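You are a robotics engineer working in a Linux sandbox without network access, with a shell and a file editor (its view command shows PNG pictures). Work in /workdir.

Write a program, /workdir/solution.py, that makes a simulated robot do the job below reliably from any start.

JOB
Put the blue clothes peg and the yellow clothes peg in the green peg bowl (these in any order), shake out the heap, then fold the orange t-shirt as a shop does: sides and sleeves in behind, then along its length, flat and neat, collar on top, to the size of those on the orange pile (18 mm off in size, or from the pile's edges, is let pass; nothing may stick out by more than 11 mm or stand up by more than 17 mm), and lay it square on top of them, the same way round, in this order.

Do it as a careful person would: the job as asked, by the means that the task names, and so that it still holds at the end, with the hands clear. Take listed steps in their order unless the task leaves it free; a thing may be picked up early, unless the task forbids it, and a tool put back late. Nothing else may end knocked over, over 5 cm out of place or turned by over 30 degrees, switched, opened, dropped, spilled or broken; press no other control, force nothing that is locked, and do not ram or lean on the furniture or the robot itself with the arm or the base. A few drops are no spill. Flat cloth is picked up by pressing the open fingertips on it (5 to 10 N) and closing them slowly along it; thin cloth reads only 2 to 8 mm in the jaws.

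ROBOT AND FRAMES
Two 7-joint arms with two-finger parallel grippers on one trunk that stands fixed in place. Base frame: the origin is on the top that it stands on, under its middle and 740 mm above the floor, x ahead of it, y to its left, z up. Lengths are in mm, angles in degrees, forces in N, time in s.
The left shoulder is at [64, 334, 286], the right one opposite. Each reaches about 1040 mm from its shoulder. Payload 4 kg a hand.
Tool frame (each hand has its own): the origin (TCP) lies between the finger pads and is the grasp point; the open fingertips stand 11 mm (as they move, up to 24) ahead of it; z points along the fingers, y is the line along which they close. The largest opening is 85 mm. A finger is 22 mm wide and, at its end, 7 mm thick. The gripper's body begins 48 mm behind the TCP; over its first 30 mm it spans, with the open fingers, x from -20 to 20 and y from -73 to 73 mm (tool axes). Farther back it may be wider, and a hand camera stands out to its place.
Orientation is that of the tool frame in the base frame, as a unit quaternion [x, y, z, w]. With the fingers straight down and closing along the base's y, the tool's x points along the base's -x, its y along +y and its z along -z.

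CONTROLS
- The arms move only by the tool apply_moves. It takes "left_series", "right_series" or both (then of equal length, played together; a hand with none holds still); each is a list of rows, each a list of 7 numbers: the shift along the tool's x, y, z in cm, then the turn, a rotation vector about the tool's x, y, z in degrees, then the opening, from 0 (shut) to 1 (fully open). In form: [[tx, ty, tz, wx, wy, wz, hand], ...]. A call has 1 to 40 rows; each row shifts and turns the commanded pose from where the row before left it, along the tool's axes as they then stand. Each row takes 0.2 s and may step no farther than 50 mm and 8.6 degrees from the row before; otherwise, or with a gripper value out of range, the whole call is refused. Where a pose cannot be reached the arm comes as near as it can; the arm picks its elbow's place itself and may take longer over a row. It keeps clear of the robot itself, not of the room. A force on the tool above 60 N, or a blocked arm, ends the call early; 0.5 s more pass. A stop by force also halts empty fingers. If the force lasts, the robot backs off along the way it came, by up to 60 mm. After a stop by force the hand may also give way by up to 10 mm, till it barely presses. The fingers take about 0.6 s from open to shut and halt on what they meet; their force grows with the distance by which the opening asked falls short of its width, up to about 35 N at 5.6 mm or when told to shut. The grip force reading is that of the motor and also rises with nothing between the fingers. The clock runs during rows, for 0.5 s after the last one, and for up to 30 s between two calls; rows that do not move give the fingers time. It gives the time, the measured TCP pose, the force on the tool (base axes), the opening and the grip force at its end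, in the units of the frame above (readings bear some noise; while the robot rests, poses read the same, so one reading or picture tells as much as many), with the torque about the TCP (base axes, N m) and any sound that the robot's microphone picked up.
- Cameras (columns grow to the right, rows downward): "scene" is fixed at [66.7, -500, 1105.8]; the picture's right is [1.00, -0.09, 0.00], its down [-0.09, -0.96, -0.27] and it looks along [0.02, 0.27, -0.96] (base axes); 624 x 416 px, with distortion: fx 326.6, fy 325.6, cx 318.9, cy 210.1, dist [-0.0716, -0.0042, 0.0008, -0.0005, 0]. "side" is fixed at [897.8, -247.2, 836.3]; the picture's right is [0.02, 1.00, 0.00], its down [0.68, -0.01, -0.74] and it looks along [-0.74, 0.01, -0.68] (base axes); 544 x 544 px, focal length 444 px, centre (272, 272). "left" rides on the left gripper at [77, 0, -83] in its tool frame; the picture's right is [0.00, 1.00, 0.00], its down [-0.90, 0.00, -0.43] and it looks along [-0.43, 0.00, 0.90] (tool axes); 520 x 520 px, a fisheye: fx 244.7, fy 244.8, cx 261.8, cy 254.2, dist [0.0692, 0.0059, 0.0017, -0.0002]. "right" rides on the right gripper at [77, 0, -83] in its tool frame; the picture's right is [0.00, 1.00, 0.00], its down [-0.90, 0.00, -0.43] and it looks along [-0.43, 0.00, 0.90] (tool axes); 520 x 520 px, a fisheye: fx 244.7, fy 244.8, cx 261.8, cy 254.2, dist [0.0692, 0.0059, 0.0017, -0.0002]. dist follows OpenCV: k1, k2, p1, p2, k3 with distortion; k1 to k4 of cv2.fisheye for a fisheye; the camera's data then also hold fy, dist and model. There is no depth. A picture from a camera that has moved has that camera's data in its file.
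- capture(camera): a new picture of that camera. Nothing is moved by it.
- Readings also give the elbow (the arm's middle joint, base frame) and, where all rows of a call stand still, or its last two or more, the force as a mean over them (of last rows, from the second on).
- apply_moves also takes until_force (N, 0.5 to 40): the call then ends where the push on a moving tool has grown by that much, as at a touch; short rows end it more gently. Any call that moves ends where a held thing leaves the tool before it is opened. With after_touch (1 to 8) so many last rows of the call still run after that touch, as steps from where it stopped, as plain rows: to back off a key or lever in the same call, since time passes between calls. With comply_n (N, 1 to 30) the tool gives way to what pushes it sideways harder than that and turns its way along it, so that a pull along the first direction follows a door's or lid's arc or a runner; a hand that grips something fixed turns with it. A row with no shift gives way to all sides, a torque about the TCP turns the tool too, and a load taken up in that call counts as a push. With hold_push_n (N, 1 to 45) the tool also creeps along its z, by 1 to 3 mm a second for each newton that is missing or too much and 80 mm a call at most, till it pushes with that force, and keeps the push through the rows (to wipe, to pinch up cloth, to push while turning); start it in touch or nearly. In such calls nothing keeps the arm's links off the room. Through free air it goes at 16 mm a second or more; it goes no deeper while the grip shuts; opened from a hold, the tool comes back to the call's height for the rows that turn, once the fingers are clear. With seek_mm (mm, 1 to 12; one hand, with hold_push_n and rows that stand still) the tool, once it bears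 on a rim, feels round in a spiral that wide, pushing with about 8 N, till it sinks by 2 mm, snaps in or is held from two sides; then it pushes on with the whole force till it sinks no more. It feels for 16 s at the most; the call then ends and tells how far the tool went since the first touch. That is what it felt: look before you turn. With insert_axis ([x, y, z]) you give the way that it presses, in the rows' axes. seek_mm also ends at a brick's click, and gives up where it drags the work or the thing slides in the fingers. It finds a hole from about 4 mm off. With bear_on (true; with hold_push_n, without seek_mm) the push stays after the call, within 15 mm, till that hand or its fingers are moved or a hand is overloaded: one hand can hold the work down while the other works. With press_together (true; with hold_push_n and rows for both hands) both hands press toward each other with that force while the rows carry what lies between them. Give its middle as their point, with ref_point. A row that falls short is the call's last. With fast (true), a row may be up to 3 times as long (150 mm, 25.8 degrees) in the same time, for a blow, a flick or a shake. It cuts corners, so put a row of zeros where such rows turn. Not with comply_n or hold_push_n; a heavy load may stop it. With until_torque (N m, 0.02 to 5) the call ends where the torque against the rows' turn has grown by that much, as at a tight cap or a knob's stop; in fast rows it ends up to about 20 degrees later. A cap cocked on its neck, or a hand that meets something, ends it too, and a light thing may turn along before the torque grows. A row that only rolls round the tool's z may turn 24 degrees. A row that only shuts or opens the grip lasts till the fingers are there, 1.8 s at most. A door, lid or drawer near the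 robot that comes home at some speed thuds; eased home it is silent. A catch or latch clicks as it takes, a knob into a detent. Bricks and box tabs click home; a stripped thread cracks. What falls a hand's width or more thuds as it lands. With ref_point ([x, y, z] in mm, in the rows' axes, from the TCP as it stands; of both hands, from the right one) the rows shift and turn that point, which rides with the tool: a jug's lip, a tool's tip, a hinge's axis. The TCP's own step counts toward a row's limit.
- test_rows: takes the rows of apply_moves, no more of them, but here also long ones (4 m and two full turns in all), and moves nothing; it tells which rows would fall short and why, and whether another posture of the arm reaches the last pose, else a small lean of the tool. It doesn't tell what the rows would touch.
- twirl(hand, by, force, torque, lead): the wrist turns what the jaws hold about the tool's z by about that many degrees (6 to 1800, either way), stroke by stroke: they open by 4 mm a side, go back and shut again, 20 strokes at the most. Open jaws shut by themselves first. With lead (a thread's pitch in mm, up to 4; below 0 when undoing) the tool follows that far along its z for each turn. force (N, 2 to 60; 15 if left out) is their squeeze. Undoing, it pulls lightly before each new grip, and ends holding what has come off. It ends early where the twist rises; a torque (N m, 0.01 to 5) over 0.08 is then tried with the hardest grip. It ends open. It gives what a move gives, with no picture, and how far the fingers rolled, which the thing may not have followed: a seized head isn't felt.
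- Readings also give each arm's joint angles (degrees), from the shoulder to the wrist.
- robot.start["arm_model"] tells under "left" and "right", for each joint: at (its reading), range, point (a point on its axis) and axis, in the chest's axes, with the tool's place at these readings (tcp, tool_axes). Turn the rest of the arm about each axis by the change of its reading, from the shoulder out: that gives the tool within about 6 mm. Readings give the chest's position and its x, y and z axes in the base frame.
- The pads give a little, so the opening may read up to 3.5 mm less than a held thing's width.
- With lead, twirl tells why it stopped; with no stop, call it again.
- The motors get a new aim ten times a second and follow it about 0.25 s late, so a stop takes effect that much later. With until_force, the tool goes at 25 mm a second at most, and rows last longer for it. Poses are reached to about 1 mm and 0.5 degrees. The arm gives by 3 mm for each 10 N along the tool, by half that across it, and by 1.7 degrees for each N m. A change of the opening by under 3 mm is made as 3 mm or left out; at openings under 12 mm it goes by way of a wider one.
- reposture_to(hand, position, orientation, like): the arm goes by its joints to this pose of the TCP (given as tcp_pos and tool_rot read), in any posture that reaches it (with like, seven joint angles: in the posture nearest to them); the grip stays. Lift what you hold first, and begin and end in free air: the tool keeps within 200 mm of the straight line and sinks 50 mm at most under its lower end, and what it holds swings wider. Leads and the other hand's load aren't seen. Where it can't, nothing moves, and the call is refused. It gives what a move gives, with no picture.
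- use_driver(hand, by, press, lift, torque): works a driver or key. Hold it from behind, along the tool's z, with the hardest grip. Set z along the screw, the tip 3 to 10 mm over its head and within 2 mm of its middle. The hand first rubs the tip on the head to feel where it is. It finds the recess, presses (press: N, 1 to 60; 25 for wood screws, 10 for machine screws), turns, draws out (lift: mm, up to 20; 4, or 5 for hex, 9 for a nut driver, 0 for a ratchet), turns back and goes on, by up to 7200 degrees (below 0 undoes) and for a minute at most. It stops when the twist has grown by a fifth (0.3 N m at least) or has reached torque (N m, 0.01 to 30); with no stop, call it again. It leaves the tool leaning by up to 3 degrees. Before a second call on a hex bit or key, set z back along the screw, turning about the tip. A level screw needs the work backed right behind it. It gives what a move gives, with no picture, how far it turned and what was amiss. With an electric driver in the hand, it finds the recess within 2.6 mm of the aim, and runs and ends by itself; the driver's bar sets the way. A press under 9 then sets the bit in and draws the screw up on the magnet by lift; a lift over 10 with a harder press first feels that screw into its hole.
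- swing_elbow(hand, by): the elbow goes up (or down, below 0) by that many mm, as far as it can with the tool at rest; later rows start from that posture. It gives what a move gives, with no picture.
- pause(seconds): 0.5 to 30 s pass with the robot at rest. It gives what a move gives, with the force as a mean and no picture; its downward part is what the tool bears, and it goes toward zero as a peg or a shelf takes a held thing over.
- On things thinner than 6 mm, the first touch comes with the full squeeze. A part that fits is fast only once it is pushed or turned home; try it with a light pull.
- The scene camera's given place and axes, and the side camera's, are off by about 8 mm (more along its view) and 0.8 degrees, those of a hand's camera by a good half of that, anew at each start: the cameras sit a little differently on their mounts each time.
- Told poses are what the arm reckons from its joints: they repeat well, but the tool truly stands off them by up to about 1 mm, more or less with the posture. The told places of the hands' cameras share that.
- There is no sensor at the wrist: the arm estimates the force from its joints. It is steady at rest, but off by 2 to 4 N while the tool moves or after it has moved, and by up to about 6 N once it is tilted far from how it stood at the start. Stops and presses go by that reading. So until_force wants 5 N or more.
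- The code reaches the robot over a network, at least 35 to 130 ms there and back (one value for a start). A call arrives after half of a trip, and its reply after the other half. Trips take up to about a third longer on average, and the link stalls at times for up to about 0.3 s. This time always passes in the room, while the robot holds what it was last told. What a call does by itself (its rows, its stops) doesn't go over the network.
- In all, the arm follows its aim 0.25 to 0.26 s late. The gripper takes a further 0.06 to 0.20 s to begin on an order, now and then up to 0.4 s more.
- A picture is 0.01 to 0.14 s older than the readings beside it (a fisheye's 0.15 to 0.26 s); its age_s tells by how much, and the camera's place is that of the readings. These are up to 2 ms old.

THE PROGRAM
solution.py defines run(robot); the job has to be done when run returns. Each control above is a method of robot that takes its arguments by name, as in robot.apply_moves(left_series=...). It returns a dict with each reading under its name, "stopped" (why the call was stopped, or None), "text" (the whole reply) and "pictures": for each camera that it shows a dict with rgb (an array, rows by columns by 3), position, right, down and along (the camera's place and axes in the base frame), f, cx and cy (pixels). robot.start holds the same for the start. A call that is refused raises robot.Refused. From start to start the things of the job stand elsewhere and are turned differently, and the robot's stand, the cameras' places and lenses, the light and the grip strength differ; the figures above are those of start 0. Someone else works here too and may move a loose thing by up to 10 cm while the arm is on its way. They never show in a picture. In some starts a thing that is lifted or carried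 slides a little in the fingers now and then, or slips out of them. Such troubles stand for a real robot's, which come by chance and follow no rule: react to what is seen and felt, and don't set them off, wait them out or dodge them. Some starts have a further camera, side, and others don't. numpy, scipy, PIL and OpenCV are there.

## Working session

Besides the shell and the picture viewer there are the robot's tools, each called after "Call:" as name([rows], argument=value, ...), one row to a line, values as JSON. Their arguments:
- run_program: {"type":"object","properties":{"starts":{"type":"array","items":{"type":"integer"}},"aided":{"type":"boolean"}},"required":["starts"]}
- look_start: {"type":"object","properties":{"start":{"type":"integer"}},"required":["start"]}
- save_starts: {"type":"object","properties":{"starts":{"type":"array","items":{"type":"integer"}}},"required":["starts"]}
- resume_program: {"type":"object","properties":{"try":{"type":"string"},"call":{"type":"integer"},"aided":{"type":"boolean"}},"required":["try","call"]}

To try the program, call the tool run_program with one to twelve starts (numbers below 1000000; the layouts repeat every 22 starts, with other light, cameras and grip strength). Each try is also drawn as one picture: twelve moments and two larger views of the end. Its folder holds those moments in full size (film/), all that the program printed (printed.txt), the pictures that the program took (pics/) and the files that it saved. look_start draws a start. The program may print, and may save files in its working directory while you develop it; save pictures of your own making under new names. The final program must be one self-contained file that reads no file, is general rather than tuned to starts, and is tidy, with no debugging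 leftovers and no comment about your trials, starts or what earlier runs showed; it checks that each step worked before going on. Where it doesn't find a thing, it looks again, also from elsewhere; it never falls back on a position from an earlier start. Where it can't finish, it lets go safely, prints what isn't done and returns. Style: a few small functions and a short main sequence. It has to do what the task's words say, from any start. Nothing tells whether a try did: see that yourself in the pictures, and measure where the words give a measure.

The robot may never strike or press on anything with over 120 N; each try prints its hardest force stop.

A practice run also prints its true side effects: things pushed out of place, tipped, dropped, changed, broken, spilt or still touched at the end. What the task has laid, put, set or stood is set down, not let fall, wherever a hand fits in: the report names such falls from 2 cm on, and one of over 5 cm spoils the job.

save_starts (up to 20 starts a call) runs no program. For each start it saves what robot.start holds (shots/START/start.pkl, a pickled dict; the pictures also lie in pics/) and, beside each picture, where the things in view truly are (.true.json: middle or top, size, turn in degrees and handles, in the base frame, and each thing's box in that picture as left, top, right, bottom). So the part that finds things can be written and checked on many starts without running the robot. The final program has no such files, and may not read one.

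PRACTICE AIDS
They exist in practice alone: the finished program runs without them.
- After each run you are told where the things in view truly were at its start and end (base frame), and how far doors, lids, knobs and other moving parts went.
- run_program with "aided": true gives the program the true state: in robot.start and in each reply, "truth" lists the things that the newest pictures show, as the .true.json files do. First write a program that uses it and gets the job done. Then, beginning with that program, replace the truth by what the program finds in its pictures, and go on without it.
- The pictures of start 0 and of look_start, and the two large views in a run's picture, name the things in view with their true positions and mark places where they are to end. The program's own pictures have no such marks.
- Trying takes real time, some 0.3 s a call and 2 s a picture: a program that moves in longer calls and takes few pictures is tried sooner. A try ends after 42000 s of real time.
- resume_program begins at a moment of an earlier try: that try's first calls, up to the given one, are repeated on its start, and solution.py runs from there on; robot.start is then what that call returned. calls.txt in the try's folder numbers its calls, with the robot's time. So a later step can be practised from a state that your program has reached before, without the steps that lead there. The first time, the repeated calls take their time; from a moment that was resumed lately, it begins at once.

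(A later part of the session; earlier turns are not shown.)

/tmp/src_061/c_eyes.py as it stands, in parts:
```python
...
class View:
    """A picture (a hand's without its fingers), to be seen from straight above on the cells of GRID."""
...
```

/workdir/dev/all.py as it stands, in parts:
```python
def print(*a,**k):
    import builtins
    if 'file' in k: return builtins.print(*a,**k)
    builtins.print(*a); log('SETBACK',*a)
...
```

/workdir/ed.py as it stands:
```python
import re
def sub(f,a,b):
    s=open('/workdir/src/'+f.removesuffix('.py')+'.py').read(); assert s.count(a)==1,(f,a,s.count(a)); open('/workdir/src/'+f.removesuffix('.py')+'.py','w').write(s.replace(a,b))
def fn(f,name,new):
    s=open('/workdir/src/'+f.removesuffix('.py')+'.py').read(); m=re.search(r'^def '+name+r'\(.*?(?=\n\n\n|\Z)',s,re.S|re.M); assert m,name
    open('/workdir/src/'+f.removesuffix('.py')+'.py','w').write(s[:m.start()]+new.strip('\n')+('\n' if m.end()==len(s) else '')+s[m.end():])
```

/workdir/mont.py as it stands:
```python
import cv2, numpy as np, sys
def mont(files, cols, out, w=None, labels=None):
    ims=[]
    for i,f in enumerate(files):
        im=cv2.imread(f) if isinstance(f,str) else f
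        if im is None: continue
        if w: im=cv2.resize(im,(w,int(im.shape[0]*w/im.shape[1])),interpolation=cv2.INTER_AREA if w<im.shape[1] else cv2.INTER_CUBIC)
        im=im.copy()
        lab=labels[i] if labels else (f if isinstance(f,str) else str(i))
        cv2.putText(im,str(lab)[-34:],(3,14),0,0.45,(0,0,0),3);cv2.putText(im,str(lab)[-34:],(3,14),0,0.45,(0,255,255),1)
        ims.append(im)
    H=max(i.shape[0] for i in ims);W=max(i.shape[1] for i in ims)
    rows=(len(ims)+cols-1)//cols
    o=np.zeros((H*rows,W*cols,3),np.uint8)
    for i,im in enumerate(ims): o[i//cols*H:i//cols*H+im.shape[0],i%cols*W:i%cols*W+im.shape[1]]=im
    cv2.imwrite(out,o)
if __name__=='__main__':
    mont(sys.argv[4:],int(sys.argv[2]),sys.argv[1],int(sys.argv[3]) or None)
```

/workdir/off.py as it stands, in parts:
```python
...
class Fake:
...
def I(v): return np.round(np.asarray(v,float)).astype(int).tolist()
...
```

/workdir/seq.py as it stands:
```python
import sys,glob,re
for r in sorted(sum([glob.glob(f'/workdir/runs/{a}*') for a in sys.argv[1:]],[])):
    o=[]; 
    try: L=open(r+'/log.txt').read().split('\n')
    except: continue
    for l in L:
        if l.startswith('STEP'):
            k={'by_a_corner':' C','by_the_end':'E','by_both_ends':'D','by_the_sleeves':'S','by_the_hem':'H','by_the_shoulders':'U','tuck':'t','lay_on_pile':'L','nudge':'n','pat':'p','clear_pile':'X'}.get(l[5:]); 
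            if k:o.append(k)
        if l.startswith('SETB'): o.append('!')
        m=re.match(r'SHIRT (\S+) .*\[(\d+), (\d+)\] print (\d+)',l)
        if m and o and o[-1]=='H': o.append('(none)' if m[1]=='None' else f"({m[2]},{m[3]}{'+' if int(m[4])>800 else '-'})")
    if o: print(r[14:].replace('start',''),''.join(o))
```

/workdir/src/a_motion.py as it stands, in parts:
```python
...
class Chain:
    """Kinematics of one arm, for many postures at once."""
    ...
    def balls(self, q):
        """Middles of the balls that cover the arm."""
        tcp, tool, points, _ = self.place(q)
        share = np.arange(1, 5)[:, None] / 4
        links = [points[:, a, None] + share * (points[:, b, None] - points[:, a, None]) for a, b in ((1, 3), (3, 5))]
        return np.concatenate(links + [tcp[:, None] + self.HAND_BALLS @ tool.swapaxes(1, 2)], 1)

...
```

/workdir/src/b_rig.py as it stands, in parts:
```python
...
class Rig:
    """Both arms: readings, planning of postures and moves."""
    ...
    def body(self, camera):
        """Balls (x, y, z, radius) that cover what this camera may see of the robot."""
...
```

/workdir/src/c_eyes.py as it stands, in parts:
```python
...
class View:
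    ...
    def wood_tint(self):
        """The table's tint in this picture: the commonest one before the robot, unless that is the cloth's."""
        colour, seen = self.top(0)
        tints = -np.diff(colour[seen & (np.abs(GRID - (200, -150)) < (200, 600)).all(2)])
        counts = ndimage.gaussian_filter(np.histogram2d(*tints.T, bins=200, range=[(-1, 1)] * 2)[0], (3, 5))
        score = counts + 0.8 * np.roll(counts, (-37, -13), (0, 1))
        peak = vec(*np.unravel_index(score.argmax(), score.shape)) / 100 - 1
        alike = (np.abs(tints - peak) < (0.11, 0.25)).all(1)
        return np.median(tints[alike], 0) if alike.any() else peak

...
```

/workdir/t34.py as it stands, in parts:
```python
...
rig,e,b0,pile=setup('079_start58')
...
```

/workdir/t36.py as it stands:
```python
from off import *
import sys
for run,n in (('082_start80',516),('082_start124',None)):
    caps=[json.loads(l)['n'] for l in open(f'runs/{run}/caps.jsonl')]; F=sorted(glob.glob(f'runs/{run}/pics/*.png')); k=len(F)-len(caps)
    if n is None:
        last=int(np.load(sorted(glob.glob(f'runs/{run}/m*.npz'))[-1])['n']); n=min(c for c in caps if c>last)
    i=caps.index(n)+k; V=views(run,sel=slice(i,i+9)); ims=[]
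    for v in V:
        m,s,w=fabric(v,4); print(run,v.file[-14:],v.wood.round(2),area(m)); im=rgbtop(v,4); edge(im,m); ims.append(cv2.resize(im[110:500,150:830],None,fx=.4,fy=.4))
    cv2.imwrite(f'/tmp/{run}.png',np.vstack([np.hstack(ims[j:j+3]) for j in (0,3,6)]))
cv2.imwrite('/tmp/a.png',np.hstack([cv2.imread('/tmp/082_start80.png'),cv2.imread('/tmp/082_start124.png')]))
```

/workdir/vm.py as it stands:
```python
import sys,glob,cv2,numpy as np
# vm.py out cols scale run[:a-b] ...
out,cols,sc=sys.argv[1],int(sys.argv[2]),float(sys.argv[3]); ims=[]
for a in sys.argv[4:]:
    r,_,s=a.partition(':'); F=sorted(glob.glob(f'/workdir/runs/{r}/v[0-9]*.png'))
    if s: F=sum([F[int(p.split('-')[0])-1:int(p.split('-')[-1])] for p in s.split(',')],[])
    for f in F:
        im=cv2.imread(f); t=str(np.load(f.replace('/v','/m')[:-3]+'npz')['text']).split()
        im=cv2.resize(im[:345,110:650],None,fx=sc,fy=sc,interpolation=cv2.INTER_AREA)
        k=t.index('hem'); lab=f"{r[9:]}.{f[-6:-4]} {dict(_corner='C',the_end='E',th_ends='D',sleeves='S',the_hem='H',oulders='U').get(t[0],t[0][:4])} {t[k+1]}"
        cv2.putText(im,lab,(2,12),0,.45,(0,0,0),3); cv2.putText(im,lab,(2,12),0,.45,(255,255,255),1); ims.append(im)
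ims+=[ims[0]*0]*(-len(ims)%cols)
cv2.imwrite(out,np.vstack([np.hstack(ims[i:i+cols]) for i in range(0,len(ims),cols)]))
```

```bash
cd /workdir && cat > t38.py <<'EOF'
from off import *
W=[]
for n in sorted(int(x) for x in os.listdir('shots') if x.isdigit()):
    f=Fake(n); rig=Rig(f); mounts={c:np.zeros(6) for c in ('left','right','scene')}
    w=[View(f.start['pictures'][c],c,mounts,rig.body(c)).wood for c in mounts]; W.append(w)
    print(n,np.round(w,2).tolist(),end=' | ' if len(W)%2 else '\n')
W=np.array(W).reshape(-1,2); print(W.min(0),W.max(0),W.mean(0),W.std(0))
EOF
./py t38.py
```

```text
0 [[0.10999999940395355, 0.25999999046325684], [0.11999999731779099, 0.27000001072883606], [0.1599999964237213, 0.27000001072883606]] | 1 [[0.17000000178813934, 0.28999999165534973], [0.15000000596046448, 0.2800000011920929], [0.15000000596046448, 0.3199999928474426]]
2 [[0.14000000059604645, 0.3100000023841858], [0.30000001192092896, 0.3700000047683716], [0.14000000059604645, 0.3199999928474426]] | 3 [[0.10000000149011612, 0.23000000417232513], [0.10999999940395355, 0.20999999344348907], [0.15000000596046448, 0.2800000011920929]]
4 [[0.07000000029802322, 0.1599999964237213], [0.09000000357627869, 0.20999999344348907], [0.07999999821186066, 0.2199999988079071]] | 5 [[0.10000000149011612, 0.25], [0.12999999523162842, 0.27000001072883606], [0.05000000074505806, 0.23999999463558197]]
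6 [[0.12999999523162842, 0.2800000011920929], [0.1899999976158142, 0.28999999165534973], [0.17000000178813934, 0.3199999928474426]] | 7 [[0.07999999821186066, 0.23000000417232513], [0.09000000357627869, 0.23000000417232513], [0.1899999976158142, 0.3400000035762787]]
8 [[0.07999999821186066, 0.18000000715255737], [0.09000000357627869, 0.18000000715255737], [0.15000000596046448, 0.23999999463558197]] | 9 [[0.05000000074505806, 0.18000000715255737], [0.05000000074505806, 0.17000000178813934], [0.09000000357627869, 0.23999999463558197]]
10 [[0.10999999940395355, 0.27000001072883606], [0.10999999940395355, 0.23999999463558197], [0.14000000059604645, 0.23000000417232513]] | 11 [[0.07000000029802322, 0.23999999463558197], [0.09000000357627869, 0.23000000417232513], [0.05999999865889549, 0.25]]
12 [[0.10000000149011612, 0.27000001072883606], [0.10000000149011612, 0.25999999046325684], [0.10000000149011612, 0.3100000023841858]] | 13 [[0.09000000357627869, 0.20000000298023224], [0.11999999731779099, 0.2199999988079071], [0.07999999821186066, 0.20000000298023224]]
14 [[-0.11999999731779099, 0.10999999940395355], [0.09000000357627869, 0.2199999988079071], [0.15000000596046448, 0.2800000011920929]] | 15 [[0.09000000357627869, 0.20999999344348907], [0.10999999940395355, 0.2199999988079071], [0.11999999731779099, 0.23000000417232513]]
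16 [[0.12999999523162842, 0.23000000417232513], [0.18000000715255737, 0.27000001072883606], [0.12999999523162842, 0.2800000011920929]] | 17 [[0.07000000029802322, 0.1599999964237213], [0.07000000029802322, 0.17000000178813934], [0.07999999821186066, 0.1899999976158142]]
18 [[0.10000000149011612, 0.23999999463558197], [0.1599999964237213, 0.25999999046325684], [0.07000000029802322, 0.2199999988079071]] | 19 [[0.12999999523162842, 0.3199999928474426], [0.14000000059604645, 0.30000001192092896], [0.10000000149011612, 0.33000001311302185]]
20 [[0.17000000178813934, 0.2800000011920929], [0.10000000149011612, 0.25], [0.15000000596046448, 0.3100000023841858]] | 21 [[0.07000000029802322, 0.23999999463558197], [0.12999999523162842, 0.23999999463558197], [0.14000000059604645, 0.2800000011920929]]
22 [[0.09000000357627869, 0.15000000596046448], [0.11999999731779099, 0.20999999344348907], [0.12999999523162842, 0.23999999463558197]] | 23 [[0.07000000029802322, 0.2199999988079071], [0.05999999865889549, 0.2199999988079071], [0.07999999821186066, 0.25]]
44 [[0.10000000149011612, 0.23999999463558197], [0.11999999731779099, 0.23999999463558197], [0.1899999976158142, 0.2800000011920929]] | 100 [[0.14000000059604645, 0.25], [0.14000000059604645, 0.25], [0.18000000715255737, 0.27000001072883606]]
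101 [[0.10999999940395355, 0.23999999463558197], [0.10999999940395355, 0.20999999344348907], [0.11999999731779099, 0.27000001072883606]] | 102 [[0.03999999910593033, 0.15000000596046448], [0.10999999940395355, 0.2199999988079071], [0.10999999940395355, 0.23000000417232513]]
103 [[0.07000000029802322, 0.20999999344348907], [0.11999999731779099, 0.2199999988079071], [0.14000000059604645, 0.28999999165534973]] | 104 [[0.09000000357627869, 0.1899999976158142], [0.07999999821186066, 0.2199999988079071], [0.12999999523162842, 0.27000001072883606]]
105 [[0.12999999523162842, 0.27000001072883606], [0.10000000149011612, 0.25], [0.1599999964237213, 0.3100000023841858]] | 106 [[0.10999999940395355, 0.30000001192092896], [0.17000000178813934, 0.28999999165534973], [0.09000000357627869, 0.30000001192092896]]
107 [[0.10000000149011612, 0.20000000298023224], [0.09000000357627869, 0.1599999964237213], [-0.0, 0.14000000059604645]] | 108 [[0.12999999523162842, 0.25999999046325684], [0.05999999865889549, 0.18000000715255737], [0.05000000074505806, 0.23999999463558197]]
109 [[0.10999999940395355, 0.3100000023841858], [0.12999999523162842, 0.30000001192092896], [0.10999999940395355, 0.3199999928474426]] | 110 [[0.10999999940395355, 0.23000000417232513], [0.07999999821186066, 0.20000000298023224], [0.11999999731779099, 0.25999999046325684]]
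111 [[-0.0, 0.1599999964237213], [0.05999999865889549, 0.2199999988079071], [0.09000000357627869, 0.25999999046325684]] | 112 [[0.11999999731779099, 0.3100000023841858], [0.09000000357627869, 0.2199999988079071], [0.11999999731779099, 0.28999999165534973]]
113 [[0.11999999731779099, 0.27000001072883606], [0.10000000149011612, 0.2199999988079071], [0.09000000357627869, 0.25999999046325684]] | 114 [[0.10999999940395355, 0.20999999344348907], [0.14000000059604645, 0.20999999344348907], [0.1599999964237213, 0.3199999928474426]]
115 [[0.10000000149011612, 0.1899999976158142], [0.14000000059604645, 0.2199999988079071], [0.11999999731779099, 0.28999999165534973]] | 116 [[0.10000000149011612, 0.20999999344348907], [0.10000000149011612, 0.20000000298023224], [0.10000000149011612, 0.23999999463558197]]
117 [[0.05000000074505806, 0.1899999976158142], [0.07999999821186066, 0.1899999976158142], [0.11999999731779099, 0.25]] | 118 [[0.10999999940395355, 0.25], [0.14000000059604645, 0.25], [0.07999999821186066, 0.27000001072883606]]
119 [[0.05999999865889549, 0.1899999976158142], [0.10999999940395355, 0.23000000417232513], [0.05999999865889549, 0.23999999463558197]] | 120 [[0.09000000357627869, 0.23999999463558197], [0.10000000149011612, 0.25], [0.12999999523162842, 0.30000001192092896]]
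121 [[0.15000000596046448, 0.2199999988079071], [0.09000000357627869, 0.17000000178813934], [0.11999999731779099, 0.23999999463558197]] | 122 [[0.09000000357627869, 0.23999999463558197], [0.10000000149011612, 0.23000000417232513], [0.09000000357627869, 0.2800000011920929]]
123 [[0.15000000596046448, 0.25999999046325684], [0.15000000596046448, 0.25], [0.11999999731779099, 0.30000001192092896]] | 124 [[0.07999999821186066, 0.18000000715255737], [0.10000000149011612, 0.1899999976158142], [0.14000000059604645, 0.20000000298023224]]
125 [[0.10999999940395355, 0.25999999046325684], [0.07999999821186066, 0.20999999344348907], [0.12999999523162842, 0.23999999463558197]] | 126 [[0.05999999865889549, 0.17000000178813934], [0.09000000357627869, 0.20999999344348907], [0.07000000029802322, 0.2199999988079071]]
127 [[0.07000000029802322, 0.1899999976158142], [0.11999999731779099, 0.23999999463558197], [0.15000000596046448, 0.30000001192092896]] | 128 [[0.03999999910593033, 0.20999999344348907], [0.12999999523162842, 0.23000000417232513], [0.10000000149011612, 0.23999999463558197]]
129 [[0.07999999821186066, 0.17000000178813934], [0.05000000074505806, 0.14000000059604645], [0.09000000357627869, 0.18000000715255737]] | 130 [[0.05999999865889549, 0.25], [0.09000000357627869, 0.27000001072883606], [0.11999999731779099, 0.2800000011920929]]
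131 [[0.10999999940395355, 0.23000000417232513], [0.12999999523162842, 0.23999999463558197], [0.10999999940395355, 0.33000001311302185]] | 132 [[0.05999999865889549, 0.1599999964237213], [0.07999999821186066, 0.20999999344348907], [0.05000000074505806, 0.20000000298023224]]
133 [[0.10999999940395355, 0.27000001072883606], [0.10000000149011612, 0.25999999046325684], [0.14000000059604645, 0.30000001192092896]] | 134 [[0.11999999731779099, 0.30000001192092896], [0.09000000357627869, 0.2800000011920929], [0.07000000029802322, 0.27000001072883606]]
135 [[0.07999999821186066, 0.23000000417232513], [0.03999999910593033, 0.17000000178813934], [0.12999999523162842, 0.27000001072883606]] | 136 [[0.14000000059604645, 0.3499999940395355], [0.1599999964237213, 0.3199999928474426], [0.1599999964237213, 0.33000001311302185]]
137 [[0.09000000357627869, 0.2199999988079071], [0.10000000149011612, 0.20999999344348907], [0.11999999731779099, 0.25999999046325684]] | 138 [[0.10999999940395355, 0.1899999976158142], [0.10000000149011612, 0.1899999976158142], [0.15000000596046448, 0.23999999463558197]]
139 [[0.1599999964237213, 0.27000001072883606], [0.11999999731779099, 0.2199999988079071], [0.1899999976158142, 0.3199999928474426]] | [-0.1191206   0.11203241] [0.3016572  0.37368393] [0.10719528 0.24210088] [0.0405951  0.04664432]
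```

```bash
cd /workdir && python3 - <<'EOF'
from ed import *
sub('c_eyes','''"""The table's tint in this picture: the commonest one before the robot, unless that is the cloth's."""''','''"""The table's tint in this picture: the commonest pale one before the robot, or else what the cloth's implies."""''')
sub('c_eyes','score = counts + 0.8 * np.roll(counts, (-37, -13), (0, 1))','score = (counts + 0.8 * np.roll(counts, (-37, -13), (0, 1)))[:128]')
EOF
./py t36.py | head -20; python3 seq.py 082; grep -n -B22 -A3 "would meet" runs/082_start81/log.txt | cut -c1-260 | head -90
```

```text
082_start80 s/563_left.png [0.12 0.24] 199776.0
082_start80 /564_right.png [0.08 0.22] 210048.0
082_start80 /565_scene.png [0.08 0.24] 159504.0
082_start80 s/570_left.png [0.11 0.22] 216960.0
082_start80 /571_right.png [0.08 0.23] 3576.0
082_start80 /572_scene.png [0.07 0.23] 208256.0
082_start80 s/576_left.png [0.11 0.23] 166988.0
082_start80 /577_right.png [0.08 0.23] 180352.0
082_start80 /578_scene.png [0.07 0.24] 162124.0
082_start124 s/496_left.png [0.09 0.21] 193168.0
082_start124 /497_right.png [0.1  0.19] 215132.0
082_start124 /498_scene.png [0.15 0.22] 156488.0
082_start124 s/502_left.png [0.11 0.18] 217140.0
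082_start124 /503_right.png [0.1  0.19] 3992.0
082_start124 /504_scene.png [0.14 0.2 ] 193856.0
082_start124 s/508_left.png [0.08 0.19] 161900.0
082_start124 /509_right.png [0.1  0.19] 182336.0
082_start124 /510_scene.png [0.15 0.23] 134616.0
082_102  C!
082_103  CDSH(472,355+)ttLnn!X CEDS CDS CEDSH(469,350+)ttL!X CEDSH(470,354-)H! CEDSH(457,354-)UH(466,356-)!
082_124  CEDH(432,346-)UH(455,346-)U! CEED! CDS CDSH!
082_125  CDSH(442,352+)UH(458,353+)UH(463,353+)ttL!X CEDS CDSH(470,353-)H! C!!
082_80  CEDS CDSH(465,346-)H(447,346+)U! CEDSH(471,346-)H(445,347+)UH!
082_81  CEDS CDS CDS CDSH(464,349+)tt!X CDS CDS C! CDSH(464,349+)ttL!
```

```bash
cd /workdir && grep -n "SETBACK" runs/082_start{81,125,103}/log.txt | cut -c1-220; n=$(grep -n "STEP lay_on_pile" runs/082_start125/log.txt | head -1 | cut -d: -f1); sed -n "$((n-12)),$((n+40))p" runs/082_start125/log.txt | cut -c1-250
```

```text
runs/082_start81/log.txt:750:SETBACK Folding anew: the sides have not folded in evenly
runs/082_start81/log.txt:1019:SETBACK Taking the shirt anew: stopped in row 9 (right hand): the arm was blocked (upper arm on something outside); the commanded pose is now the measured one
runs/082_start81/log.txt:1292:SETBACK Not done: the shirt is not folded neatly on the pile (a move fell short).
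runs/082_start125/log.txt:507:SETBACK Folding anew: a move fell short
runs/082_start125/log.txt:859:SETBACK Taking the shirt anew: a place is out of reach
runs/082_start125/log.txt:889:SETBACK Taking the shirt anew: stopped in row 14 (right hand): the arm was blocked (upper arm on something outside); the commanded pose is now the measured one
runs/082_start125/log.txt:908:SETBACK Not done: the shirt is not folded neatly on the pile (the right arm finds no way).
runs/082_start103/log.txt:402:SETBACK Folding anew: the front of the shirt lies askew or in a pleat
runs/082_start103/log.txt:1017:SETBACK Folding anew: the front of the shirt lies askew or in a pleat
runs/082_start103/log.txt:1282:SETBACK Taking the shirt anew: a place is out of reach
runs/082_start103/log.txt:1582:SETBACK Not done: the shirt is not folded neatly on the pile (the shirt does not come to lie flat).
262 [496|2043] captu right 
263 [496|2043] captu scene 
SHIRT None [539, -195, 0] ax-110.5 [487, 218] print 4716.0 [90, 0]
   plan left room 0.98 way [] of 2 cpu 0.01
   plan right room 1.00 way [] of 2 cpu 0.01
264 [499|2046] apply   L[288,246,401] o49.6 F[1,1,0] q[22,-8,2,96,0,94,-1]
265 [503|2049] apply   R[338,-13,400] o50.0 F[0,-1,-2] q[58,18,14,69,-4,98,4]
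266 [504|2049] pause  
267 [504|2050] captu left 
268 [504|2051] captu right 
269 [504|2051] captu scene 
   > find_pile [313, 100, 49] ax46.3 [228, 205]
STEP lay_on_pile
   plan left room 0.90 way [] of 2 cpu 0.22
   plan right room 0.14 way [] of 2 cpu 0.27
   plan left room 0.14 way [] of 2 cpu 0.30
   plan right room 0.14 way [] of 2 cpu 0.26
   plan left room 1.00 way [] of 2 cpu 0.22
   plan right room -2.36 way [] of 2 cpu 0.28
270 [510|2058] apply   R[592,-219,191] o50.0 F[0,0,-1] q[21,48,30,60,-26,90,-16]
271 reposture_to REFUSED it found no way there; nothing moved
272 [513|2061] apply   L[463,-132,215] o49.6 F[0,1,0] q[48,38,-6,71,11,61,-36]
SETBACK Folding anew: a move fell short
273 [516|2062] apply   L[463,-132,230] o49.6 F[0,2,-1] q[38,40,-28,69,27,66,-45]
274 [518|2064] apply   R[592,-220,229] o50.0 F[2,-1,0] q[20,46,30,56,-26,96,-18]
STEP clear_pile
   plan left room 0.99 way [] of 2 cpu 0.02
   plan right room 1.00 way [] of 2 cpu 0.02
275 [520|2066] apply   L[289,248,402] o49.6 F[1,1,1] q[-3,-8,-18,96,-2,94,5]
276 [524|2068] apply   R[340,-12,401] o50.0 F[0,-1,1] q[57,18,13,68,-4,98,4]
277 [524|2068] pause  
278 [524|2069] captu left 
279 [524|2070] captu right 
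280 [524|2070] captu scene 
RELIEF 725 [43, 43, 46, 51, 51, 52] [319, 201, 52]
METRIC  fold [[195, -378], [129, -187]] w 190 loose [[-234, -544], [-301, -346]] w 198 hem [[170, -317], [148, -241]] neck [-276, -455] top 23.0
   plan left room 1.00 way [] of 2 cpu 0.01
   plan right room 1.00 way [] of 2 cpu 0.01
281 [528|2073] apply   R[443,-499,398] o50.0 F[0,-2,1] q[6,20,47,71,-15,99,15]
282 [531|2075] repos   L[453,-44,400] o49.6 F[1,0,0] q[43,28,-1,52,0,93,0]
283 [532|2076] apply   L[453,-45,400] o49.6 F[1,1,0] q[43,28,-1,52,0,93,0]
284 [533|2076] pause  
285 [533|2077] captu left 
286 [533|2078] captu right 
287 [533|2078] captu scene 
SHIRT None [539, -195, 0] ax-110.6 [487, 219] print 4136.0 [92, 0]
STEP by_a_corner
   plan right room 0.96 way [] of 1 cpu 0.01
   plan left room -1.96 way [] of 6 cpu 0.59
   plan left room 1.00 way [] of 1 cpu 0.01
   plan right room 0.78 way [] of 6 cpu 0.50
   plan left room 1.00 way [] of 1 cpu 0.01
288 [538|2083] apply   L[372,412,400] o49.6 F[2,1,0] q[8,1,24,89,0,91,1]
```

```bash
cd /workdir && n=$(grep -n "STEP lay_on_pile" runs/082_start81/log.txt | head -1 | cut -d: -f1); sed -n "$((n-10)),$((n+70))p" runs/082_start81/log.txt | cut -c1-250; cat t31.py; cat t33.py
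```

```text
   plan left room 0.98 way [] of 2 cpu 0.01
   plan right room 1.00 way [] of 2 cpu 0.01
674 [1263|5548] repos   L[289,248,399] o50.0 F[1,0,1] q[10,-8,-8,96,-1,94,2]
675 [1264|5548] apply   L[289,247,400] o50.0 F[1,0,1] q[10,-8,-8,96,-1,94,2]
676 [1266|5550] apply   R[338,-10,399] o49.6 F[-1,1,-2] q[58,18,14,68,-4,98,4]
677 [1267|5551] pause  
678 [1267|5552] captu left 
679 [1267|5552] captu right 
680 [1267|5553] captu scene 
   > find_pile [313, 99, 46] ax46.3 [231, 208]
STEP lay_on_pile
   plan left room 0.83 way [] of 2 cpu 0.23
   plan right room 0.14 way [] of 2 cpu 0.28
   plan left room 0.14 way [] of 2 cpu 0.30
   plan right room 0.14 way [] of 2 cpu 0.28
   plan left room 1.00 way [] of 2 cpu 0.23
   plan right room -2.36 way [] of 2 cpu 0.30
681 [1274|5559] apply   R[593,-219,192] o49.6 F[-2,0,-2] q[21,48,30,60,-27,90,-16]
682 [1277|5562] apply   L[469,-138,209] o50.0 F[3,2,1] q[44,40,-16,70,20,62,-41]
683 [1280|5563] apply   L[469,-137,230] o50.0 F[2,-2,0] q[26,51,-62,67,55,78,-60]
684 [1282|5565] apply   R[593,-219,228] o49.6 F[-1,1,-1] q[20,46,30,56,-26,96,-18]
   plan left room 0.98 way [] of 2 cpu 0.01
   plan right room 1.00 way [] of 2 cpu 0.01
685 [1286|5567] repos   L[289,247,400] o50.0 F[1,-1,0] q[8,-8,-9,96,-1,94,2]
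686 [1286|5568] apply   L[290,248,400] o50.0 F[0,-1,0] q[8,-8,-9,96,-1,94,2]
687 [1289|5569] apply   R[339,-10,401] o49.6 F[0,1,-2] q[58,18,14,68,-4,98,4]
688 [1290|5570] pause  
689 [1290|5571] captu left 
690 [1290|5571] captu right 
691 [1290|5572] captu scene 
692 [1292|5573] apply   L[289,248,400] o50.0 F[0,-2,0] q[8,-8,-9,96,-1,94,2]
693 [1293|5574] apply   R[340,-11,400] o49.6 F[-1,1,-1] q[58,18,14,68,-4,98,4]
SETBACK Not done: the shirt is not folded neatly on the pile (a move fell short).
   TRUE blue clothes peg [123, 169, 26] -117.0 0
   TRUE green peg bowl [115, 170, 32] 136.0 0
   TRUE yellow clothes peg [128, 170, 41] -90.0 0
   TRUE folded orange t-shirt [313, 98, 43] 137.0 0
   TRUE shirt board [261, 141, 6] 136.0 0
   TRUE chuck board [237, 60, -313] 135.0 0
import sys; A=sys.argv[1:]; sys.argv=sys.argv[:1]
exec(open('/workdir/t30.py').read())
EL=[]
_put=Mock.put
def put(s,h,q):
    _put(s,h,q)
    if W: EL.append((s.rig.chain[h].place(q)[2][0,3]-W[0][0])@W[0][1]+ELBOW)
Mock.put=put; W=[]
def t(name,f,*a):
    ROOMS.clear(); EL.clear()
    try: f(*a); print(name,'%.2f/%d'%((ROOMS or [9])[-1],min(EL[1:],default=0)),end='; ')
    except Setback as x: print(name,'FAIL',ROOMS[-1:],x,end='; ')
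for run in A:
    rig,e,bench,pile=setup(run); W[:]=rig.walls; print('==',run)
    see=lambda:e.look({"left": bench.point(150), "right": bench.point(520)})
    t('round',e.look_round); t('aside',rig.stand_aside,'right'); t('see',see); t('round',e.look_round)
    for d,k in ((0,0),(-3,15),(3,-15)):
        flat=Box(bench.point(216)+k*toward(bench.axis+90),bench.axis+180+d,vec(475,348))
        t('see',see); t('tuck',tuck,rig,flat,95); t('see',see); t('tuck',tuck,rig,flat._replace(size=vec(485,348)),-95); t('see',see)
        t('pile',e.look_at,pile.middle); t('lay',lay_on_pile,rig,flat._replace(size=vec(490,203)),pile); t('pile',e.look_at,pile.middle); print()
import sys; A=sys.argv[1:]; sys.argv=sys.argv[:1]
exec(open('/workdir/t30.py').read())
def shape(P):
    m=np.zeros(GRID.shape[:2],np.uint8); cv2.fillPoly(m,[np.array([[(p[1]-GRID[0,0,1])/CELL,(p[0]-GRID[0,0,0])/CELL] for p in P]).astype(np.int32)],1); return m>0
def flatmask(hem,axis,L=472):
    b=Box(hem,axis+180,None); half=[(0,173),(280,173),(300,225),(390,225),(425,170),(472,60),(460,0)]
    if L<400: half=[(0,173),(L-80,173),(L-90,230),(L,280),(L,0)]
    return shape([b.point(*p) for p in half]+[b.point(p[0],-p[1]) for p in half[::-1]])
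def t(name,f,*a):
    try: see(); ROOMS.clear(); f(*a); print(name,'%.2f'%ROOMS[-1]+'*'*(len(ROOMS)-1),end='')
    except Setback as x: print(name,'X%.1f'%ROOMS[-1],end='')
    if name[0] in 'HT': print('i' if (rig.pos('left')-rig.pos('right'))@toward(bench.axis+90)>0 else 'o',end='')
    print(end='; ',flush=True)
see=lambda:e.look({"left": bench.point(150), "right": bench.point(520)})
if __name__=='__main__' and A:
  rig,e,b0,pile=setup('079_start59')
  for a in A:
    along,ax,far=map(float,a.split(','))
    bench=b0._replace(hem=at(pile.point(along,-140-165*np.cos(np.radians(ax))),0),axis=pile.axis+ax,far=far); print('==',a,I(bench.hem),end=' ')
    F=flatmask(bench.point(-20),bench.axis); S=flatmask(vec(far,-330,0),0,330)
    t('H0',by_the_hem,rig,bench,S); t('T0',by_the_hem,rig,bench,S,True); t('H',by_the_hem,rig,bench,F); t('T',by_the_hem,rig,bench,F,True); t('U',by_the_shoulders,rig,bench,F)
    strip=shape([Box(bench.point(10),bench.axis+180,None).point(*p) for p in ((0,0),(300,70),(500,0),(300,-70))])
    t('E',by_the_end,rig,bench,strip); t('D',by_both_ends,rig,bench,strip)
    flat=Box(bench.point(216),bench.axis+180,vec(472,348))
    t('t1',tuck,rig,flat,95); t('t2',tuck,rig,flat,-95); t('L',lay_on_pile,rig,flat._replace(size=vec(490,203)),pile); print()
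```

```bash
cd /workdir && grep -h "meet" runs/0[6-8]*/texts.txt | cut -c1-200 | sed 's/^[0-9]* //' | sed 's/[0-9]\+/N/g' | sort | uniq -c; grep -c "meet" runs/0[6-8]*/texts.txt | grep -v ":0"; cat t30.py
```

```text
      2 apply_moves ['left hand out of reach, approached as far as the arm can: row N (row N: the arm would meet the other arm; short by N.N mm and N.N degrees)', "left joints allow a turn about the to
      2 apply_moves ['left hand out of reach, approached as far as the arm can: row N (row N: the arm would meet the other arm; short by N.N mm and N.N degrees)', "left joints allow a turn about the too
runs/082_start124/texts.txt:1
runs/082_start125/texts.txt:1
runs/082_start80/texts.txt:1
runs/082_start81/texts.txt:1
exec(open('/workdir/off.py').read())
import sys
VERB[0]=float(os.environ.get('V',-99))
def setup(run):
    n=int(run.split('start')[1]); rig=mock(n%22); T=json.load(open(f'runs/{run}/table.json')); b=json.load(open(f'runs/{run}/bench.json'))
    e=Eyes.__new__(Eyes); e.rig=rig; globals()['find_table']=lambda v:Box(vec(*T[0]),T[1],vec(*T[2])); e.learn_table(0); e.snap=lambda c:None
    pile=Box(vec(*b[3]),b[4],vec(*b[5])); globals()['slide_board']=lambda *a:pile
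    bench,_=make_room(rig,e,pile._replace(middle=vec(*b[6])),0); return rig,e,bench,pile
_bv=Rig.begin
ROOMS=[]
def bv(self,plans):
    ROOMS.append(min(p.room for p in plans.values())); return _bv(self,plans)
Rig.begin=bv
_pair=Rig.pair
def pv(self,c):
    P=_pair(self,c)
    if os.environ.get("P") and len(c["left"][0])>3:
        h=min(P,key=lambda h:P[h].room); why(self,h,P[h],P[OTHER[h]].track)
    return P
Rig.pair=pv
K=dict(C=by_a_corner,E=by_the_end,D=by_both_ends,S=by_the_sleeves,H=by_the_hem,U=by_the_shoulders,T=lambda *a:by_the_hem(*a,True))
for a in sys.argv[1:]:
    run,_,s=a.partition(':'); rig,e,bench,pile=setup(run); print('==',run,end=' ')
    for item in s.split(','):
        mask=np.load(f'runs/{run}/m{int(item[1:]):02d}.npz')['mask']
        try:
            e.look({"left": bench.point(150), "right": bench.point(520)}); ROOMS.clear(); K[item[0]](rig,bench,mask); print(item,'%.2f'%ROOMS[-1]+'*'*(len(ROOMS)-1),end='; ')
        except Setback as x: print(item,'FAIL %.2f'%ROOMS[-1],end='; ')
    print()
```

```bash
cd /workdir && for r in 124 125 80 81; do n=$(grep "meet" runs/082_start$r/texts.txt | cut -d' ' -f1); echo "== $r call $n"; grep "meet" runs/082_start$r/texts.txt | cut -c1-330; grep -B12 -A2 "^$n \[" runs/082_start$r/log.txt | grep -v "^ *T " | cut -c1-250; done
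```

```text
== 124 call 217
217 apply_moves ['left hand out of reach, approached as far as the arm can: row 15 (row 15: the arm would meet the other arm; short by 4.0 mm and 1.0 degrees)', "left joints allow a turn about the tool's z of: [120.0, -40.0]"]
SHIRT 93 [266, -44, 0] ax-84.6 [455, 346] print 0.0 
STEP by_the_shoulders
   plan left room 0.07 way [] of 2 cpu 0.18
   plan right room 0.72 way [] of 2 cpu 0.21
   plan left room 0.13 way [] of 2 cpu 0.18
   plan right room -1.60 way [] of 2 cpu 0.20
   plan left room -0.45 way [] of 2 cpu 0.18
   plan right room -1.34 way [] of 2 cpu 0.20
   plan left room 1.00 way [] of 2 cpu 0.17
   plan right room -1.02 way [] of 2 cpu 0.20
215 [424|1510] apply   R[393,-231,193] o41.5 F[-1,1,0] q[4,14,-15,114,4,52,-26]
216 reposture_to REFUSED it found no way there; nothing moved
217 [429|1513] apply   L[95,-202,197] o41.1 F[0,1,-2] q[75,37,-19,77,12,68,89]
218 [430|1514] apply   L[93,-202,93] o41.1 F[1,0,-1] q[77,44,-16,85,14,53,88] R[394,-230,92] o41.5 F[-1,-1,0] q[8,26,-11,122,10,33,-32]
219 [432|1520] apply   L[93,-204,32] o38.4 F[1,2,-3] q[78,50,-15,87,16,45,86] R[393,-231,32] o41.5 F[-1,1,1] q[10,34,-8,125,12,21,-33]
== 125 call 272
272 apply_moves ['left hand out of reach, approached as far as the arm can: row 10 (row 10: the arm would meet the other arm; short by 7.0 mm and 0.0 degrees)', "left joints allow a turn about the tool's z of: [240.0, -10.0]"]
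268 [504|2051] captu right 
269 [504|2051] captu scene 
   > find_pile [313, 100, 49] ax46.3 [228, 205]
STEP lay_on_pile
   plan left room 0.90 way [] of 2 cpu 0.22
   plan right room 0.14 way [] of 2 cpu 0.27
   plan left room 0.14 way [] of 2 cpu 0.30
   plan right room 0.14 way [] of 2 cpu 0.26
   plan left room 1.00 way [] of 2 cpu 0.22
   plan right room -2.36 way [] of 2 cpu 0.28
270 [510|2058] apply   R[592,-219,191] o50.0 F[0,0,-1] q[21,48,30,60,-26,90,-16]
271 reposture_to REFUSED it found no way there; nothing moved
272 [513|2061] apply   L[463,-132,215] o49.6 F[0,1,0] q[48,38,-6,71,11,61,-36]
SETBACK Folding anew: a move fell short
273 [516|2062] apply   L[463,-132,230] o49.6 F[0,2,-1] q[38,40,-28,69,27,66,-45]
== 80 call 293
293 apply_moves ['left hand out of reach, approached as far as the arm can: row 15 (row 15: the arm would meet the other arm; short by 12.0 mm and 4.0 degrees)', "left joints allow a turn about the tool's z of: [0.0, 0.0]"]
SHIRT 90 [251, -59, 0] ax-91.8 [447, 346] print 3876.0 [79, 2]
STEP by_the_shoulders
   plan left room -0.06 way [] of 2 cpu 0.17
   plan right room 0.74 way [] of 2 cpu 0.22
   plan left room 0.11 way [] of 2 cpu 0.18
   plan right room -1.95 way [] of 2 cpu 0.18
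   plan left room -0.85 way [] of 2 cpu 0.19
   plan right room -1.57 way [] of 2 cpu 0.22
   plan left room 1.00 way [] of 2 cpu 0.19
   plan right room -2.17 way [] of 2 cpu 0.20
291 [538|2226] apply   R[400,-225,193] o42.0 F[-1,-1,0] q[8,15,-11,112,3,53,-24]
292 reposture_to REFUSED it found no way there; nothing moved
293 [542|2229] apply   L[60,-198,201] o41.2 F[-1,1,-1] q[70,40,-36,78,24,70,72]
294 [544|2230] apply   L[56,-203,92] o41.2 F[0,3,-1] q[72,47,-33,85,29,56,71] R[401,-226,93] o38.8 F[0,0,1] q[10,26,-8,120,7,34,-27]
295 [545|2232] apply   L[56,-205,33] o41.2 F[-1,2,-1] q[73,53,-30,86,32,50,69] R[400,-226,31] o38.8 F[-1,1,3] q[13,35,-6,123,9,22,-30]
== 81 call 682
682 apply_moves ['left hand out of reach, approached as far as the arm can: row 11 (row 11: the arm would meet the other arm; short by 42.0 mm and 1.0 degrees)', "left joints allow a turn about the tool's z of: [240.0, -10.0]", 'hardest press of base, trunk or arm so far: 71 N', 'stops so far: 2']
678 [1267|5552] captu left 
679 [1267|5552] captu right 
680 [1267|5553] captu scene 
   > find_pile [313, 99, 46] ax46.3 [231, 208]
STEP lay_on_pile
   plan left room 0.83 way [] of 2 cpu 0.23
   plan right room 0.14 way [] of 2 cpu 0.28
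   plan left room 0.14 way [] of 2 cpu 0.30
   plan right room 0.14 way [] of 2 cpu 0.28
   plan left room 1.00 way [] of 2 cpu 0.23
   plan right room -2.36 way [] of 2 cpu 0.30
681 [1274|5559] apply   R[593,-219,192] o49.6 F[-2,0,-2] q[21,48,30,60,-27,90,-16]
682 [1277|5562] apply   L[469,-138,209] o50.0 F[3,2,1] q[44,40,-16,70,20,62,-41]
683 [1280|5563] apply   L[469,-137,230] o50.0 F[2,-2,0] q[26,51,-62,67,55,78,-60]
684 [1282|5565] apply   R[593,-219,228] o49.6 F[-1,1,-1] q[20,46,30,56,-26,96,-18]
```

```bash
cd /workdir && cat > t39.py <<'EOF'
from off import *
rig=Rig(Fake(15))
for qL,qR in (([48,38,-6,71,11,61,-36],[21,48,30,60,-26,90,-16]),([44,40,-16,70,20,62,-41],[21,48,30,60,-27,90,-16]),([38,40,-28,69,27,66,-45],[21,48,30,60,-26,90,-16]),([26,51,-62,67,55,78,-60],[21,48,30,60,-27,90,-16]),([75,37,-19,77,12,68,89],[4,14,-15,114,4,52,-26]),([70,40,-36,78,24,70,72],[8,15,-11,112,3,53,-24])):
    L=rig.chain['left'].balls(np.radians([qL]))[0]; R=rig.chain['right'].balls(np.radians([qR]))[0]
    D=np.linalg.norm(L[:,None]-R,axis=2)-Chain.RADII[:,None]-Chain.RADII
    k=np.argsort(D.ravel())[:4]; print([(int(i//17),int(i%17),int(D.ravel()[i])) for i in k], I(L[k[0]//17]), I(R[k[0]%17]))
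EOF
./py t39.py; grep -A12 "STEP lay_on_pile" runs/082_start103/log.txt | grep -v plan | cut -c1-200;  for r in 079_start27 079_start32 079_start33; do grep -A12 "STEP lay_on_pile" runs/$r/log.txt | grep -v plan | cut -c1-200 | head -6; done
```

```text
[(7, 4, 45), (7, 3, 48), (13, 10, 52), (13, 9, 68)] [407, -103, 517] [433, -229, 547]
[(7, 4, 38), (7, 3, 40), (13, 10, 45), (13, 9, 65)] [402, -114, 510] [433, -229, 547]
[(7, 3, 36), (7, 4, 39), (8, 4, 56), (13, 10, 57)] [398, -109, 532] [356, -223, 565]
[(7, 3, 32), (7, 4, 33), (13, 10, 48), (8, 4, 51)] [401, -114, 531] [356, -223, 565]
[(7, 1, 41), (9, 0, 42), (15, 0, 49), (8, 1, 51)] [99, -202, 507] [111, -332, 490]
[(9, 0, 46), (7, 1, 50), (8, 0, 53), (8, 1, 60)] [62, -198, 364] [88, -332, 388]
STEP lay_on_pile
180 [346|1266] apply   R[579,-214,191] o50.8 F[2,1,0] q[20,46,26,64,-24,88,-19]
181 [349|1268] apply   L[471,-168,190] o49.6 F[0,1,0] q[51,43,-5,66,12,60,-36]
182 [351|1269] apply   L[471,-167,92] o49.6 F[1,0,0] q[52,49,-3,75,14,45,-39] R[580,-216,91] o50.8 F[2,1,0] q[21,52,26,72,-27,75,-15]
183 [352|1274] apply   L[470,-167,30] o49.6 F[0,1,0] q[52,54,-2,77,14,38,-40] R[580,-216,30] o50.8 F[2,1,0] q[20,57,24,73,-28,69,-14]
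      T [[657,5,2],[569,52,2],[509,-319,12],[423,-310,2]] neck [424,-406,2] open 0.55 top 25.0 C[[717,-21],[525,66],[344,-356],[530,-437]]
184 [353|1282] apply   L[471,-168,27] o49.6 F[0,2,2] q[53,54,-2,77,14,38,-40] R[580,-216,27] o50.8 F[1,1,3] q[20,57,24,73,-28,68,-14]
--
STEP lay_on_pile
521 [1006|4531] repos   R[581,-214,191] o50.4 F[2,2,2] q[7,45,-3,62,-5,85,-30]
522 [1007|4531] apply   R[581,-214,191] o50.4 F[2,2,1] q[7,45,-3,62,-5,85,-30]
523 [1010|4534] repos   L[471,-170,190] o50.0 F[0,1,-1] q[53,43,-2,66,10,59,-37]
524 [1011|4534] apply   L[471,-170,191] o50.0 F[0,1,-1] q[53,43,-2,66,10,59,-36]
525 [1013|4535] apply   L[471,-170,91] o50.0 F[0,2,0] q[54,49,-1,73,11,46,-39] R[581,-215,90] o50.4 F[1,2,0] q[7,51,-3,70,-5,72,-29]
526 [1014|4543] apply   L[471,-170,29] o50.0 F[1,0,1] q[54,54,0,76,12,38,-40] R[581,-214,30] o50.4 F[2,2,0] q[7,56,-3,72,-5,64,-28]
STEP lay_on_pile
228 [420|1831] apply   R[394,-66,190] o49.9 F[0,1,0] q[41,31,13,90,-15,73,-26]
229 [425|1834] repos   L[275,-60,191] o49.6 F[2,-1,2] q[62,22,-10,104,22,51,-82]
230 [426|1834] apply   L[275,-59,191] o49.6 F[2,-1,2] q[62,22,-10,104,22,51,-82]
231 [427|1835] apply   L[276,-59,91] o49.6 F[-1,0,-1] q[66,32,-6,111,29,35,-91] R[394,-66,91] o49.9 F[0,1,0] q[40,39,11,97,-17,58,-22]
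232 [428|1839] apply   L[276,-60,29] o49.6 F[-2,0,2] q[70,40,0,113,32,25,-96] R[394,-65,29] o49.9 F[0,-1,1] q[38,45,9,99,-19,50,-20]
STEP lay_on_pile
212 [409|1859] apply   R[394,-72,191] o50.1 F[-1,0,1] q[40,30,13,90,-14,73,-24]
213 [414|1862] repos   L[275,-68,190] o50.4 F[-1,-2,-2] q[67,23,-4,102,19,51,-82]
214 [415|1862] apply   L[276,-69,191] o50.4 F[-2,-2,-3] q[67,23,-5,102,19,52,-81]
215 [416|1863] apply   L[277,-67,91] o50.4 F[-3,-1,-2] q[70,33,-1,109,24,35,-89] R[394,-70,91] o50.1 F[0,-1,1] q[39,39,10,97,-16,58,-21]
216 [418|1867] apply   L[276,-68,30] o50.4 F[-3,0,0] q[73,40,3,112,27,26,-93] R[395,-70,29] o50.1 F[0,-1,2] q[38,45,9,99,-18,50,-19]
STEP lay_on_pile
353 [657|3013] apply   R[396,-56,190] o49.6 F[1,-1,1] q[41,32,12,88,-14,73,-26]
354 [662|3016] repos   L[278,-54,190] o50.3 F[1,0,-2] q[61,22,-11,104,23,51,-84]
355 [663|3017] apply   L[278,-54,191] o50.3 F[0,-1,-2] q[61,22,-11,104,23,51,-84]
356 [665|3018] apply   L[278,-53,92] o50.3 F[0,1,-1] q[65,32,-6,112,30,35,-93] R[396,-56,90] o49.6 F[0,-1,1] q[40,40,11,95,-17,59,-22]
357 [666|3021] apply   L[277,-54,29] o50.3 F[0,0,0] q[69,40,-1,114,34,25,-99] R[396,-55,30] o49.6 F[0,-1,0] q[40,46,10,97,-19,51,-20]
```

```bash
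cd /workdir && sed -n 840,908p runs/082_start125/log.txt | grep -v "^ *T " | cut -c1-200; sed -n 995,1030p runs/082_start81/log.txt | grep -v "^ *T " | cut -c1-200; cat runs/082_start125/table.json runs/082_start125/bench.json
```

```text
STEP by_the_hem
   plan left room 1.00 way [] of 2 cpu 0.23
   plan right room -2.16 way [] of 2 cpu 0.32
   plan left room 0.93 way [] of 2 cpu 0.22
   plan right room -0.56 way [] of 2 cpu 0.26
   plan left room -0.56 way [] of 2 cpu 0.28
   plan right room -0.56 way [] of 2 cpu 0.25
   plan left room 1.00 way [] of 2 cpu 0.20
   plan right room -1.65 way [] of 2 cpu 0.28
   plan left room 1.00 way [] of 2 cpu 0.21
   plan right room -1.93 way [] of 2 cpu 0.25
   plan left room 1.00 way [] of 6 cpu 0.41
   plan right room -2.16 way [] of 6 cpu 0.63
   plan left room 1.00 way [] of 6 cpu 0.45
   plan right room -1.67 way [] of 6 cpu 0.60
   plan left room 0.97 way [] of 6 cpu 0.43
   plan right room -1.54 way [] of 6 cpu 0.70
   plan left room 1.00 way [] of 6 cpu 0.47
   plan right room -1.93 way [] of 6 cpu 0.59
SETBACK Taking the shirt anew: a place is out of reach
455 [862|3825] apply   L[453,-45,401] o50.0 F[0,2,1] q[39,29,-9,52,4,94,-2]
456 [864|3826] apply   R[442,-499,401] o49.6 F[0,-2,-2] q[4,19,44,71,-13,98,14]
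   plan left room 1.00 way [] of 2 cpu 0.01
   plan right room 0.96 way [] of 2 cpu 0.01
457 [864|3827] apply   L[453,-44,400] o50.0 F[1,2,1] q[39,28,-9,52,4,93,-2]
458 [865|3827] apply   R[443,-499,401] o49.6 F[0,-2,0] q[4,20,44,70,-14,99,14]
459 [866|3828] pause  
460 [866|3828] captu left 
461 [866|3829] captu right 
462 [866|3830] captu scene 
SHIRT 66 [531, -203, 0] ax-115.0 [470, 352] print 0.0 
STEP by_a_corner
   plan right room 0.96 way [] of 1 cpu 0.01
   plan left room -1.96 way [] of 6 cpu 0.59
   plan left room 1.00 way [] of 1 cpu 0.01
   plan right room 0.68 way [] of 6 cpu 0.51
   plan left room 1.00 way [] of 1 cpu 0.01
463 [871|3835] apply   L[367,413,398] o50.0 F[0,2,0] q[2,0,17,90,0,90,0]
464 [877|3838] repos   R[481,44,192] o49.6 F[0,0,0] q[63,44,43,72,-30,75,114]
465 [878|3839] apply   R[482,44,192] o44.8 F[0,0,1] q[63,44,43,72,-29,75,115]
466 [880|3840] apply   R[481,43,92] o44.8 F[0,-2,-2] q[62,50,40,79,-34,62,118]
467 [880|3843] apply   R[481,44,32] o44.8 F[1,0,2] q[61,55,37,82,-37,55,121]
468 [882|3854] apply   R[481,44,34] o2.0 F[1,-1,0] q[61,55,37,82,-37,56,121]
469 [884|3869] swing   R[481,44,34] o2.0 F[1,-1,0] q[49,51,14,81,-14,49,104]
470 [887|3894] apply  stopped in row 14 (right hand): the arm was blocked (upper arm on something outside); the  R[429,-314,526] o1.6 F[-2,0,-2] q[60,-9,29,81,32,90,7]
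SETBACK Taking the shirt anew: stopped in row 14 (right hand): the arm was blocked (upper arm on something outside); the commanded pose is now the measured one
471 [888|3901] apply   L[367,412,398] o50.0 F[1,2,0] q[2,0,17,90,0,90,0]
   plan left room 1.00 way [] of 1 cpu 0.01
   plan right room 1.00 way [] of 8 cpu 0.48
472 reposture_to REFUSED it found no way there; nothing moved
   plan right room 0.96 way [] of 1 cpu 0.01
473 reposture_to REFUSED it found no way there; nothing moved
474 [891|3913] apply   L[367,412,398] o50.0 F[1,2,0] q[2,0,17,90,0,90,0]
   plan left room 1.00 way [] of 1 cpu 0.01
   plan right room 1.00 way [] of 8 cpu 0.49
475 reposture_to REFUSED it found no way there; nothing moved
   plan right room 0.96 way [] of 1 cpu 0.01
476 reposture_to REFUSED it found no way there; nothing moved
477 [893|3924] apply   L[367,412,398] o50.0 F[1,2,0] q[2,0,17,90,0,90,0]
478 [895|3936] apply   R[428,-314,526] o50.8 F[-1,2,-1] q[60,-9,29,82,32,90,6]
SETBACK Not done: the shirt is not folded neatly on the pile (the right arm finds no way).
533 [988|4411] captu scene 
SHIRT None [558, -291, 0] ax-55.0 [430, 280] print 0.0 
STEP by_a_corner
   plan right room 0.98 way [] of 1 cpu 0.01
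   plan left room -2.03 way [] of 6 cpu 0.56
   plan left room 1.00 way [] of 1 cpu 0.01
   plan right room 0.68 way [] of 6 cpu 0.46
   plan left room 1.00 way [] of 1 cpu 0.01
534 [993|4415] apply   L[369,413,402] o50.4 F[2,0,1] q[-8,0,8,89,0,90,0]
535 [999|4419] repos   R[374,-168,192] o50.4 F[0,1,0] q[75,22,64,114,-24,58,120]
536 [1000|4419] apply   R[374,-168,192] o45.6 F[0,1,-2] q[76,22,64,115,-24,57,120]
537 [1002|4420] apply   R[374,-168,92] o45.6 F[-1,2,1] q[64,33,52,122,-39,43,133]
538 [1003|4424] apply   R[372,-168,31] o45.6 F[-1,0,0] q[57,40,42,125,-51,34,143]
539 [1004|4429] apply   R[373,-168,28] o45.6 F[0,0,1] q[56,40,41,125,-52,33,144]
540 [1004|4434] apply   R[374,-167,25] o46.0 F[-2,0,6] q[56,41,40,126,-53,32,144]
541 [1005|4443] apply   R[376,-166,28] o12.0 F[1,1,8] q[56,40,41,126,-52,32,144]
542 [1007|4460] swing   R[375,-167,28] o7.1 F[1,0,7] q[38,35,14,125,-23,22,116]
543 [1010|4479] apply  stopped in row 9 (right hand): the arm was blocked (upper arm on something outside); the c R[388,-268,356] o6.3 F[3,2,-1] q[36,-8,12,107,15,68,48]
SETBACK Taking the shirt anew: stopped in row 9 (right hand): the arm was blocked (upper arm on something outside); the commanded pose is now the measured one
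544 [1011|4491] apply   L[370,412,401] o50.4 F[1,0,0] q[-7,1,8,89,0,91,0]
   plan left room 1.00 way [] of 1 cpu 0.01
   plan right room 1.00 way [] of 8 cpu 0.46
545 [1014|4518] repos  stopped (right hand): the arm was blocked (upper arm on something outside); the commanded  R[400,-308,395] o6.3 F[-1,2,-2] q[18,-8,4,100,12,73,45]
546 [1017|4565] apply   R[398,-460,648] o6.3 F[0,0,-1] q[3,-7,-9,67,42,97,-11]
547 [1018|4591] apply   R[376,-547,472] o6.1 F[1,0,0] q[-3,8,-1,83,43,99,2]
548 [1022|4632] apply   R[607,-34,42] o6.1 F[-2,1,0] q[21,58,-15,64,15,60,-37]
[[195.56497192382812, -52.50445556640625, 0.0], 45.929039001464844, [812.2454223632812, 1281.4886474609375]][[619.5943189202155, -8.063343832327405, 0.0], 66.29330658559158, 670, [312.3394086903479, 98.87318004813147, 46.793693437457726], 46.29330658559158, [229.80771968279777, 206.01819164403224], [312.3394086903479, 98.87318004813147, 46.793693437457726]]
```

```bash
cd /workdir && python3 vm.py /tmp/a.png 5 0.55 082_start125 && echo ok
```

```text
ok
```

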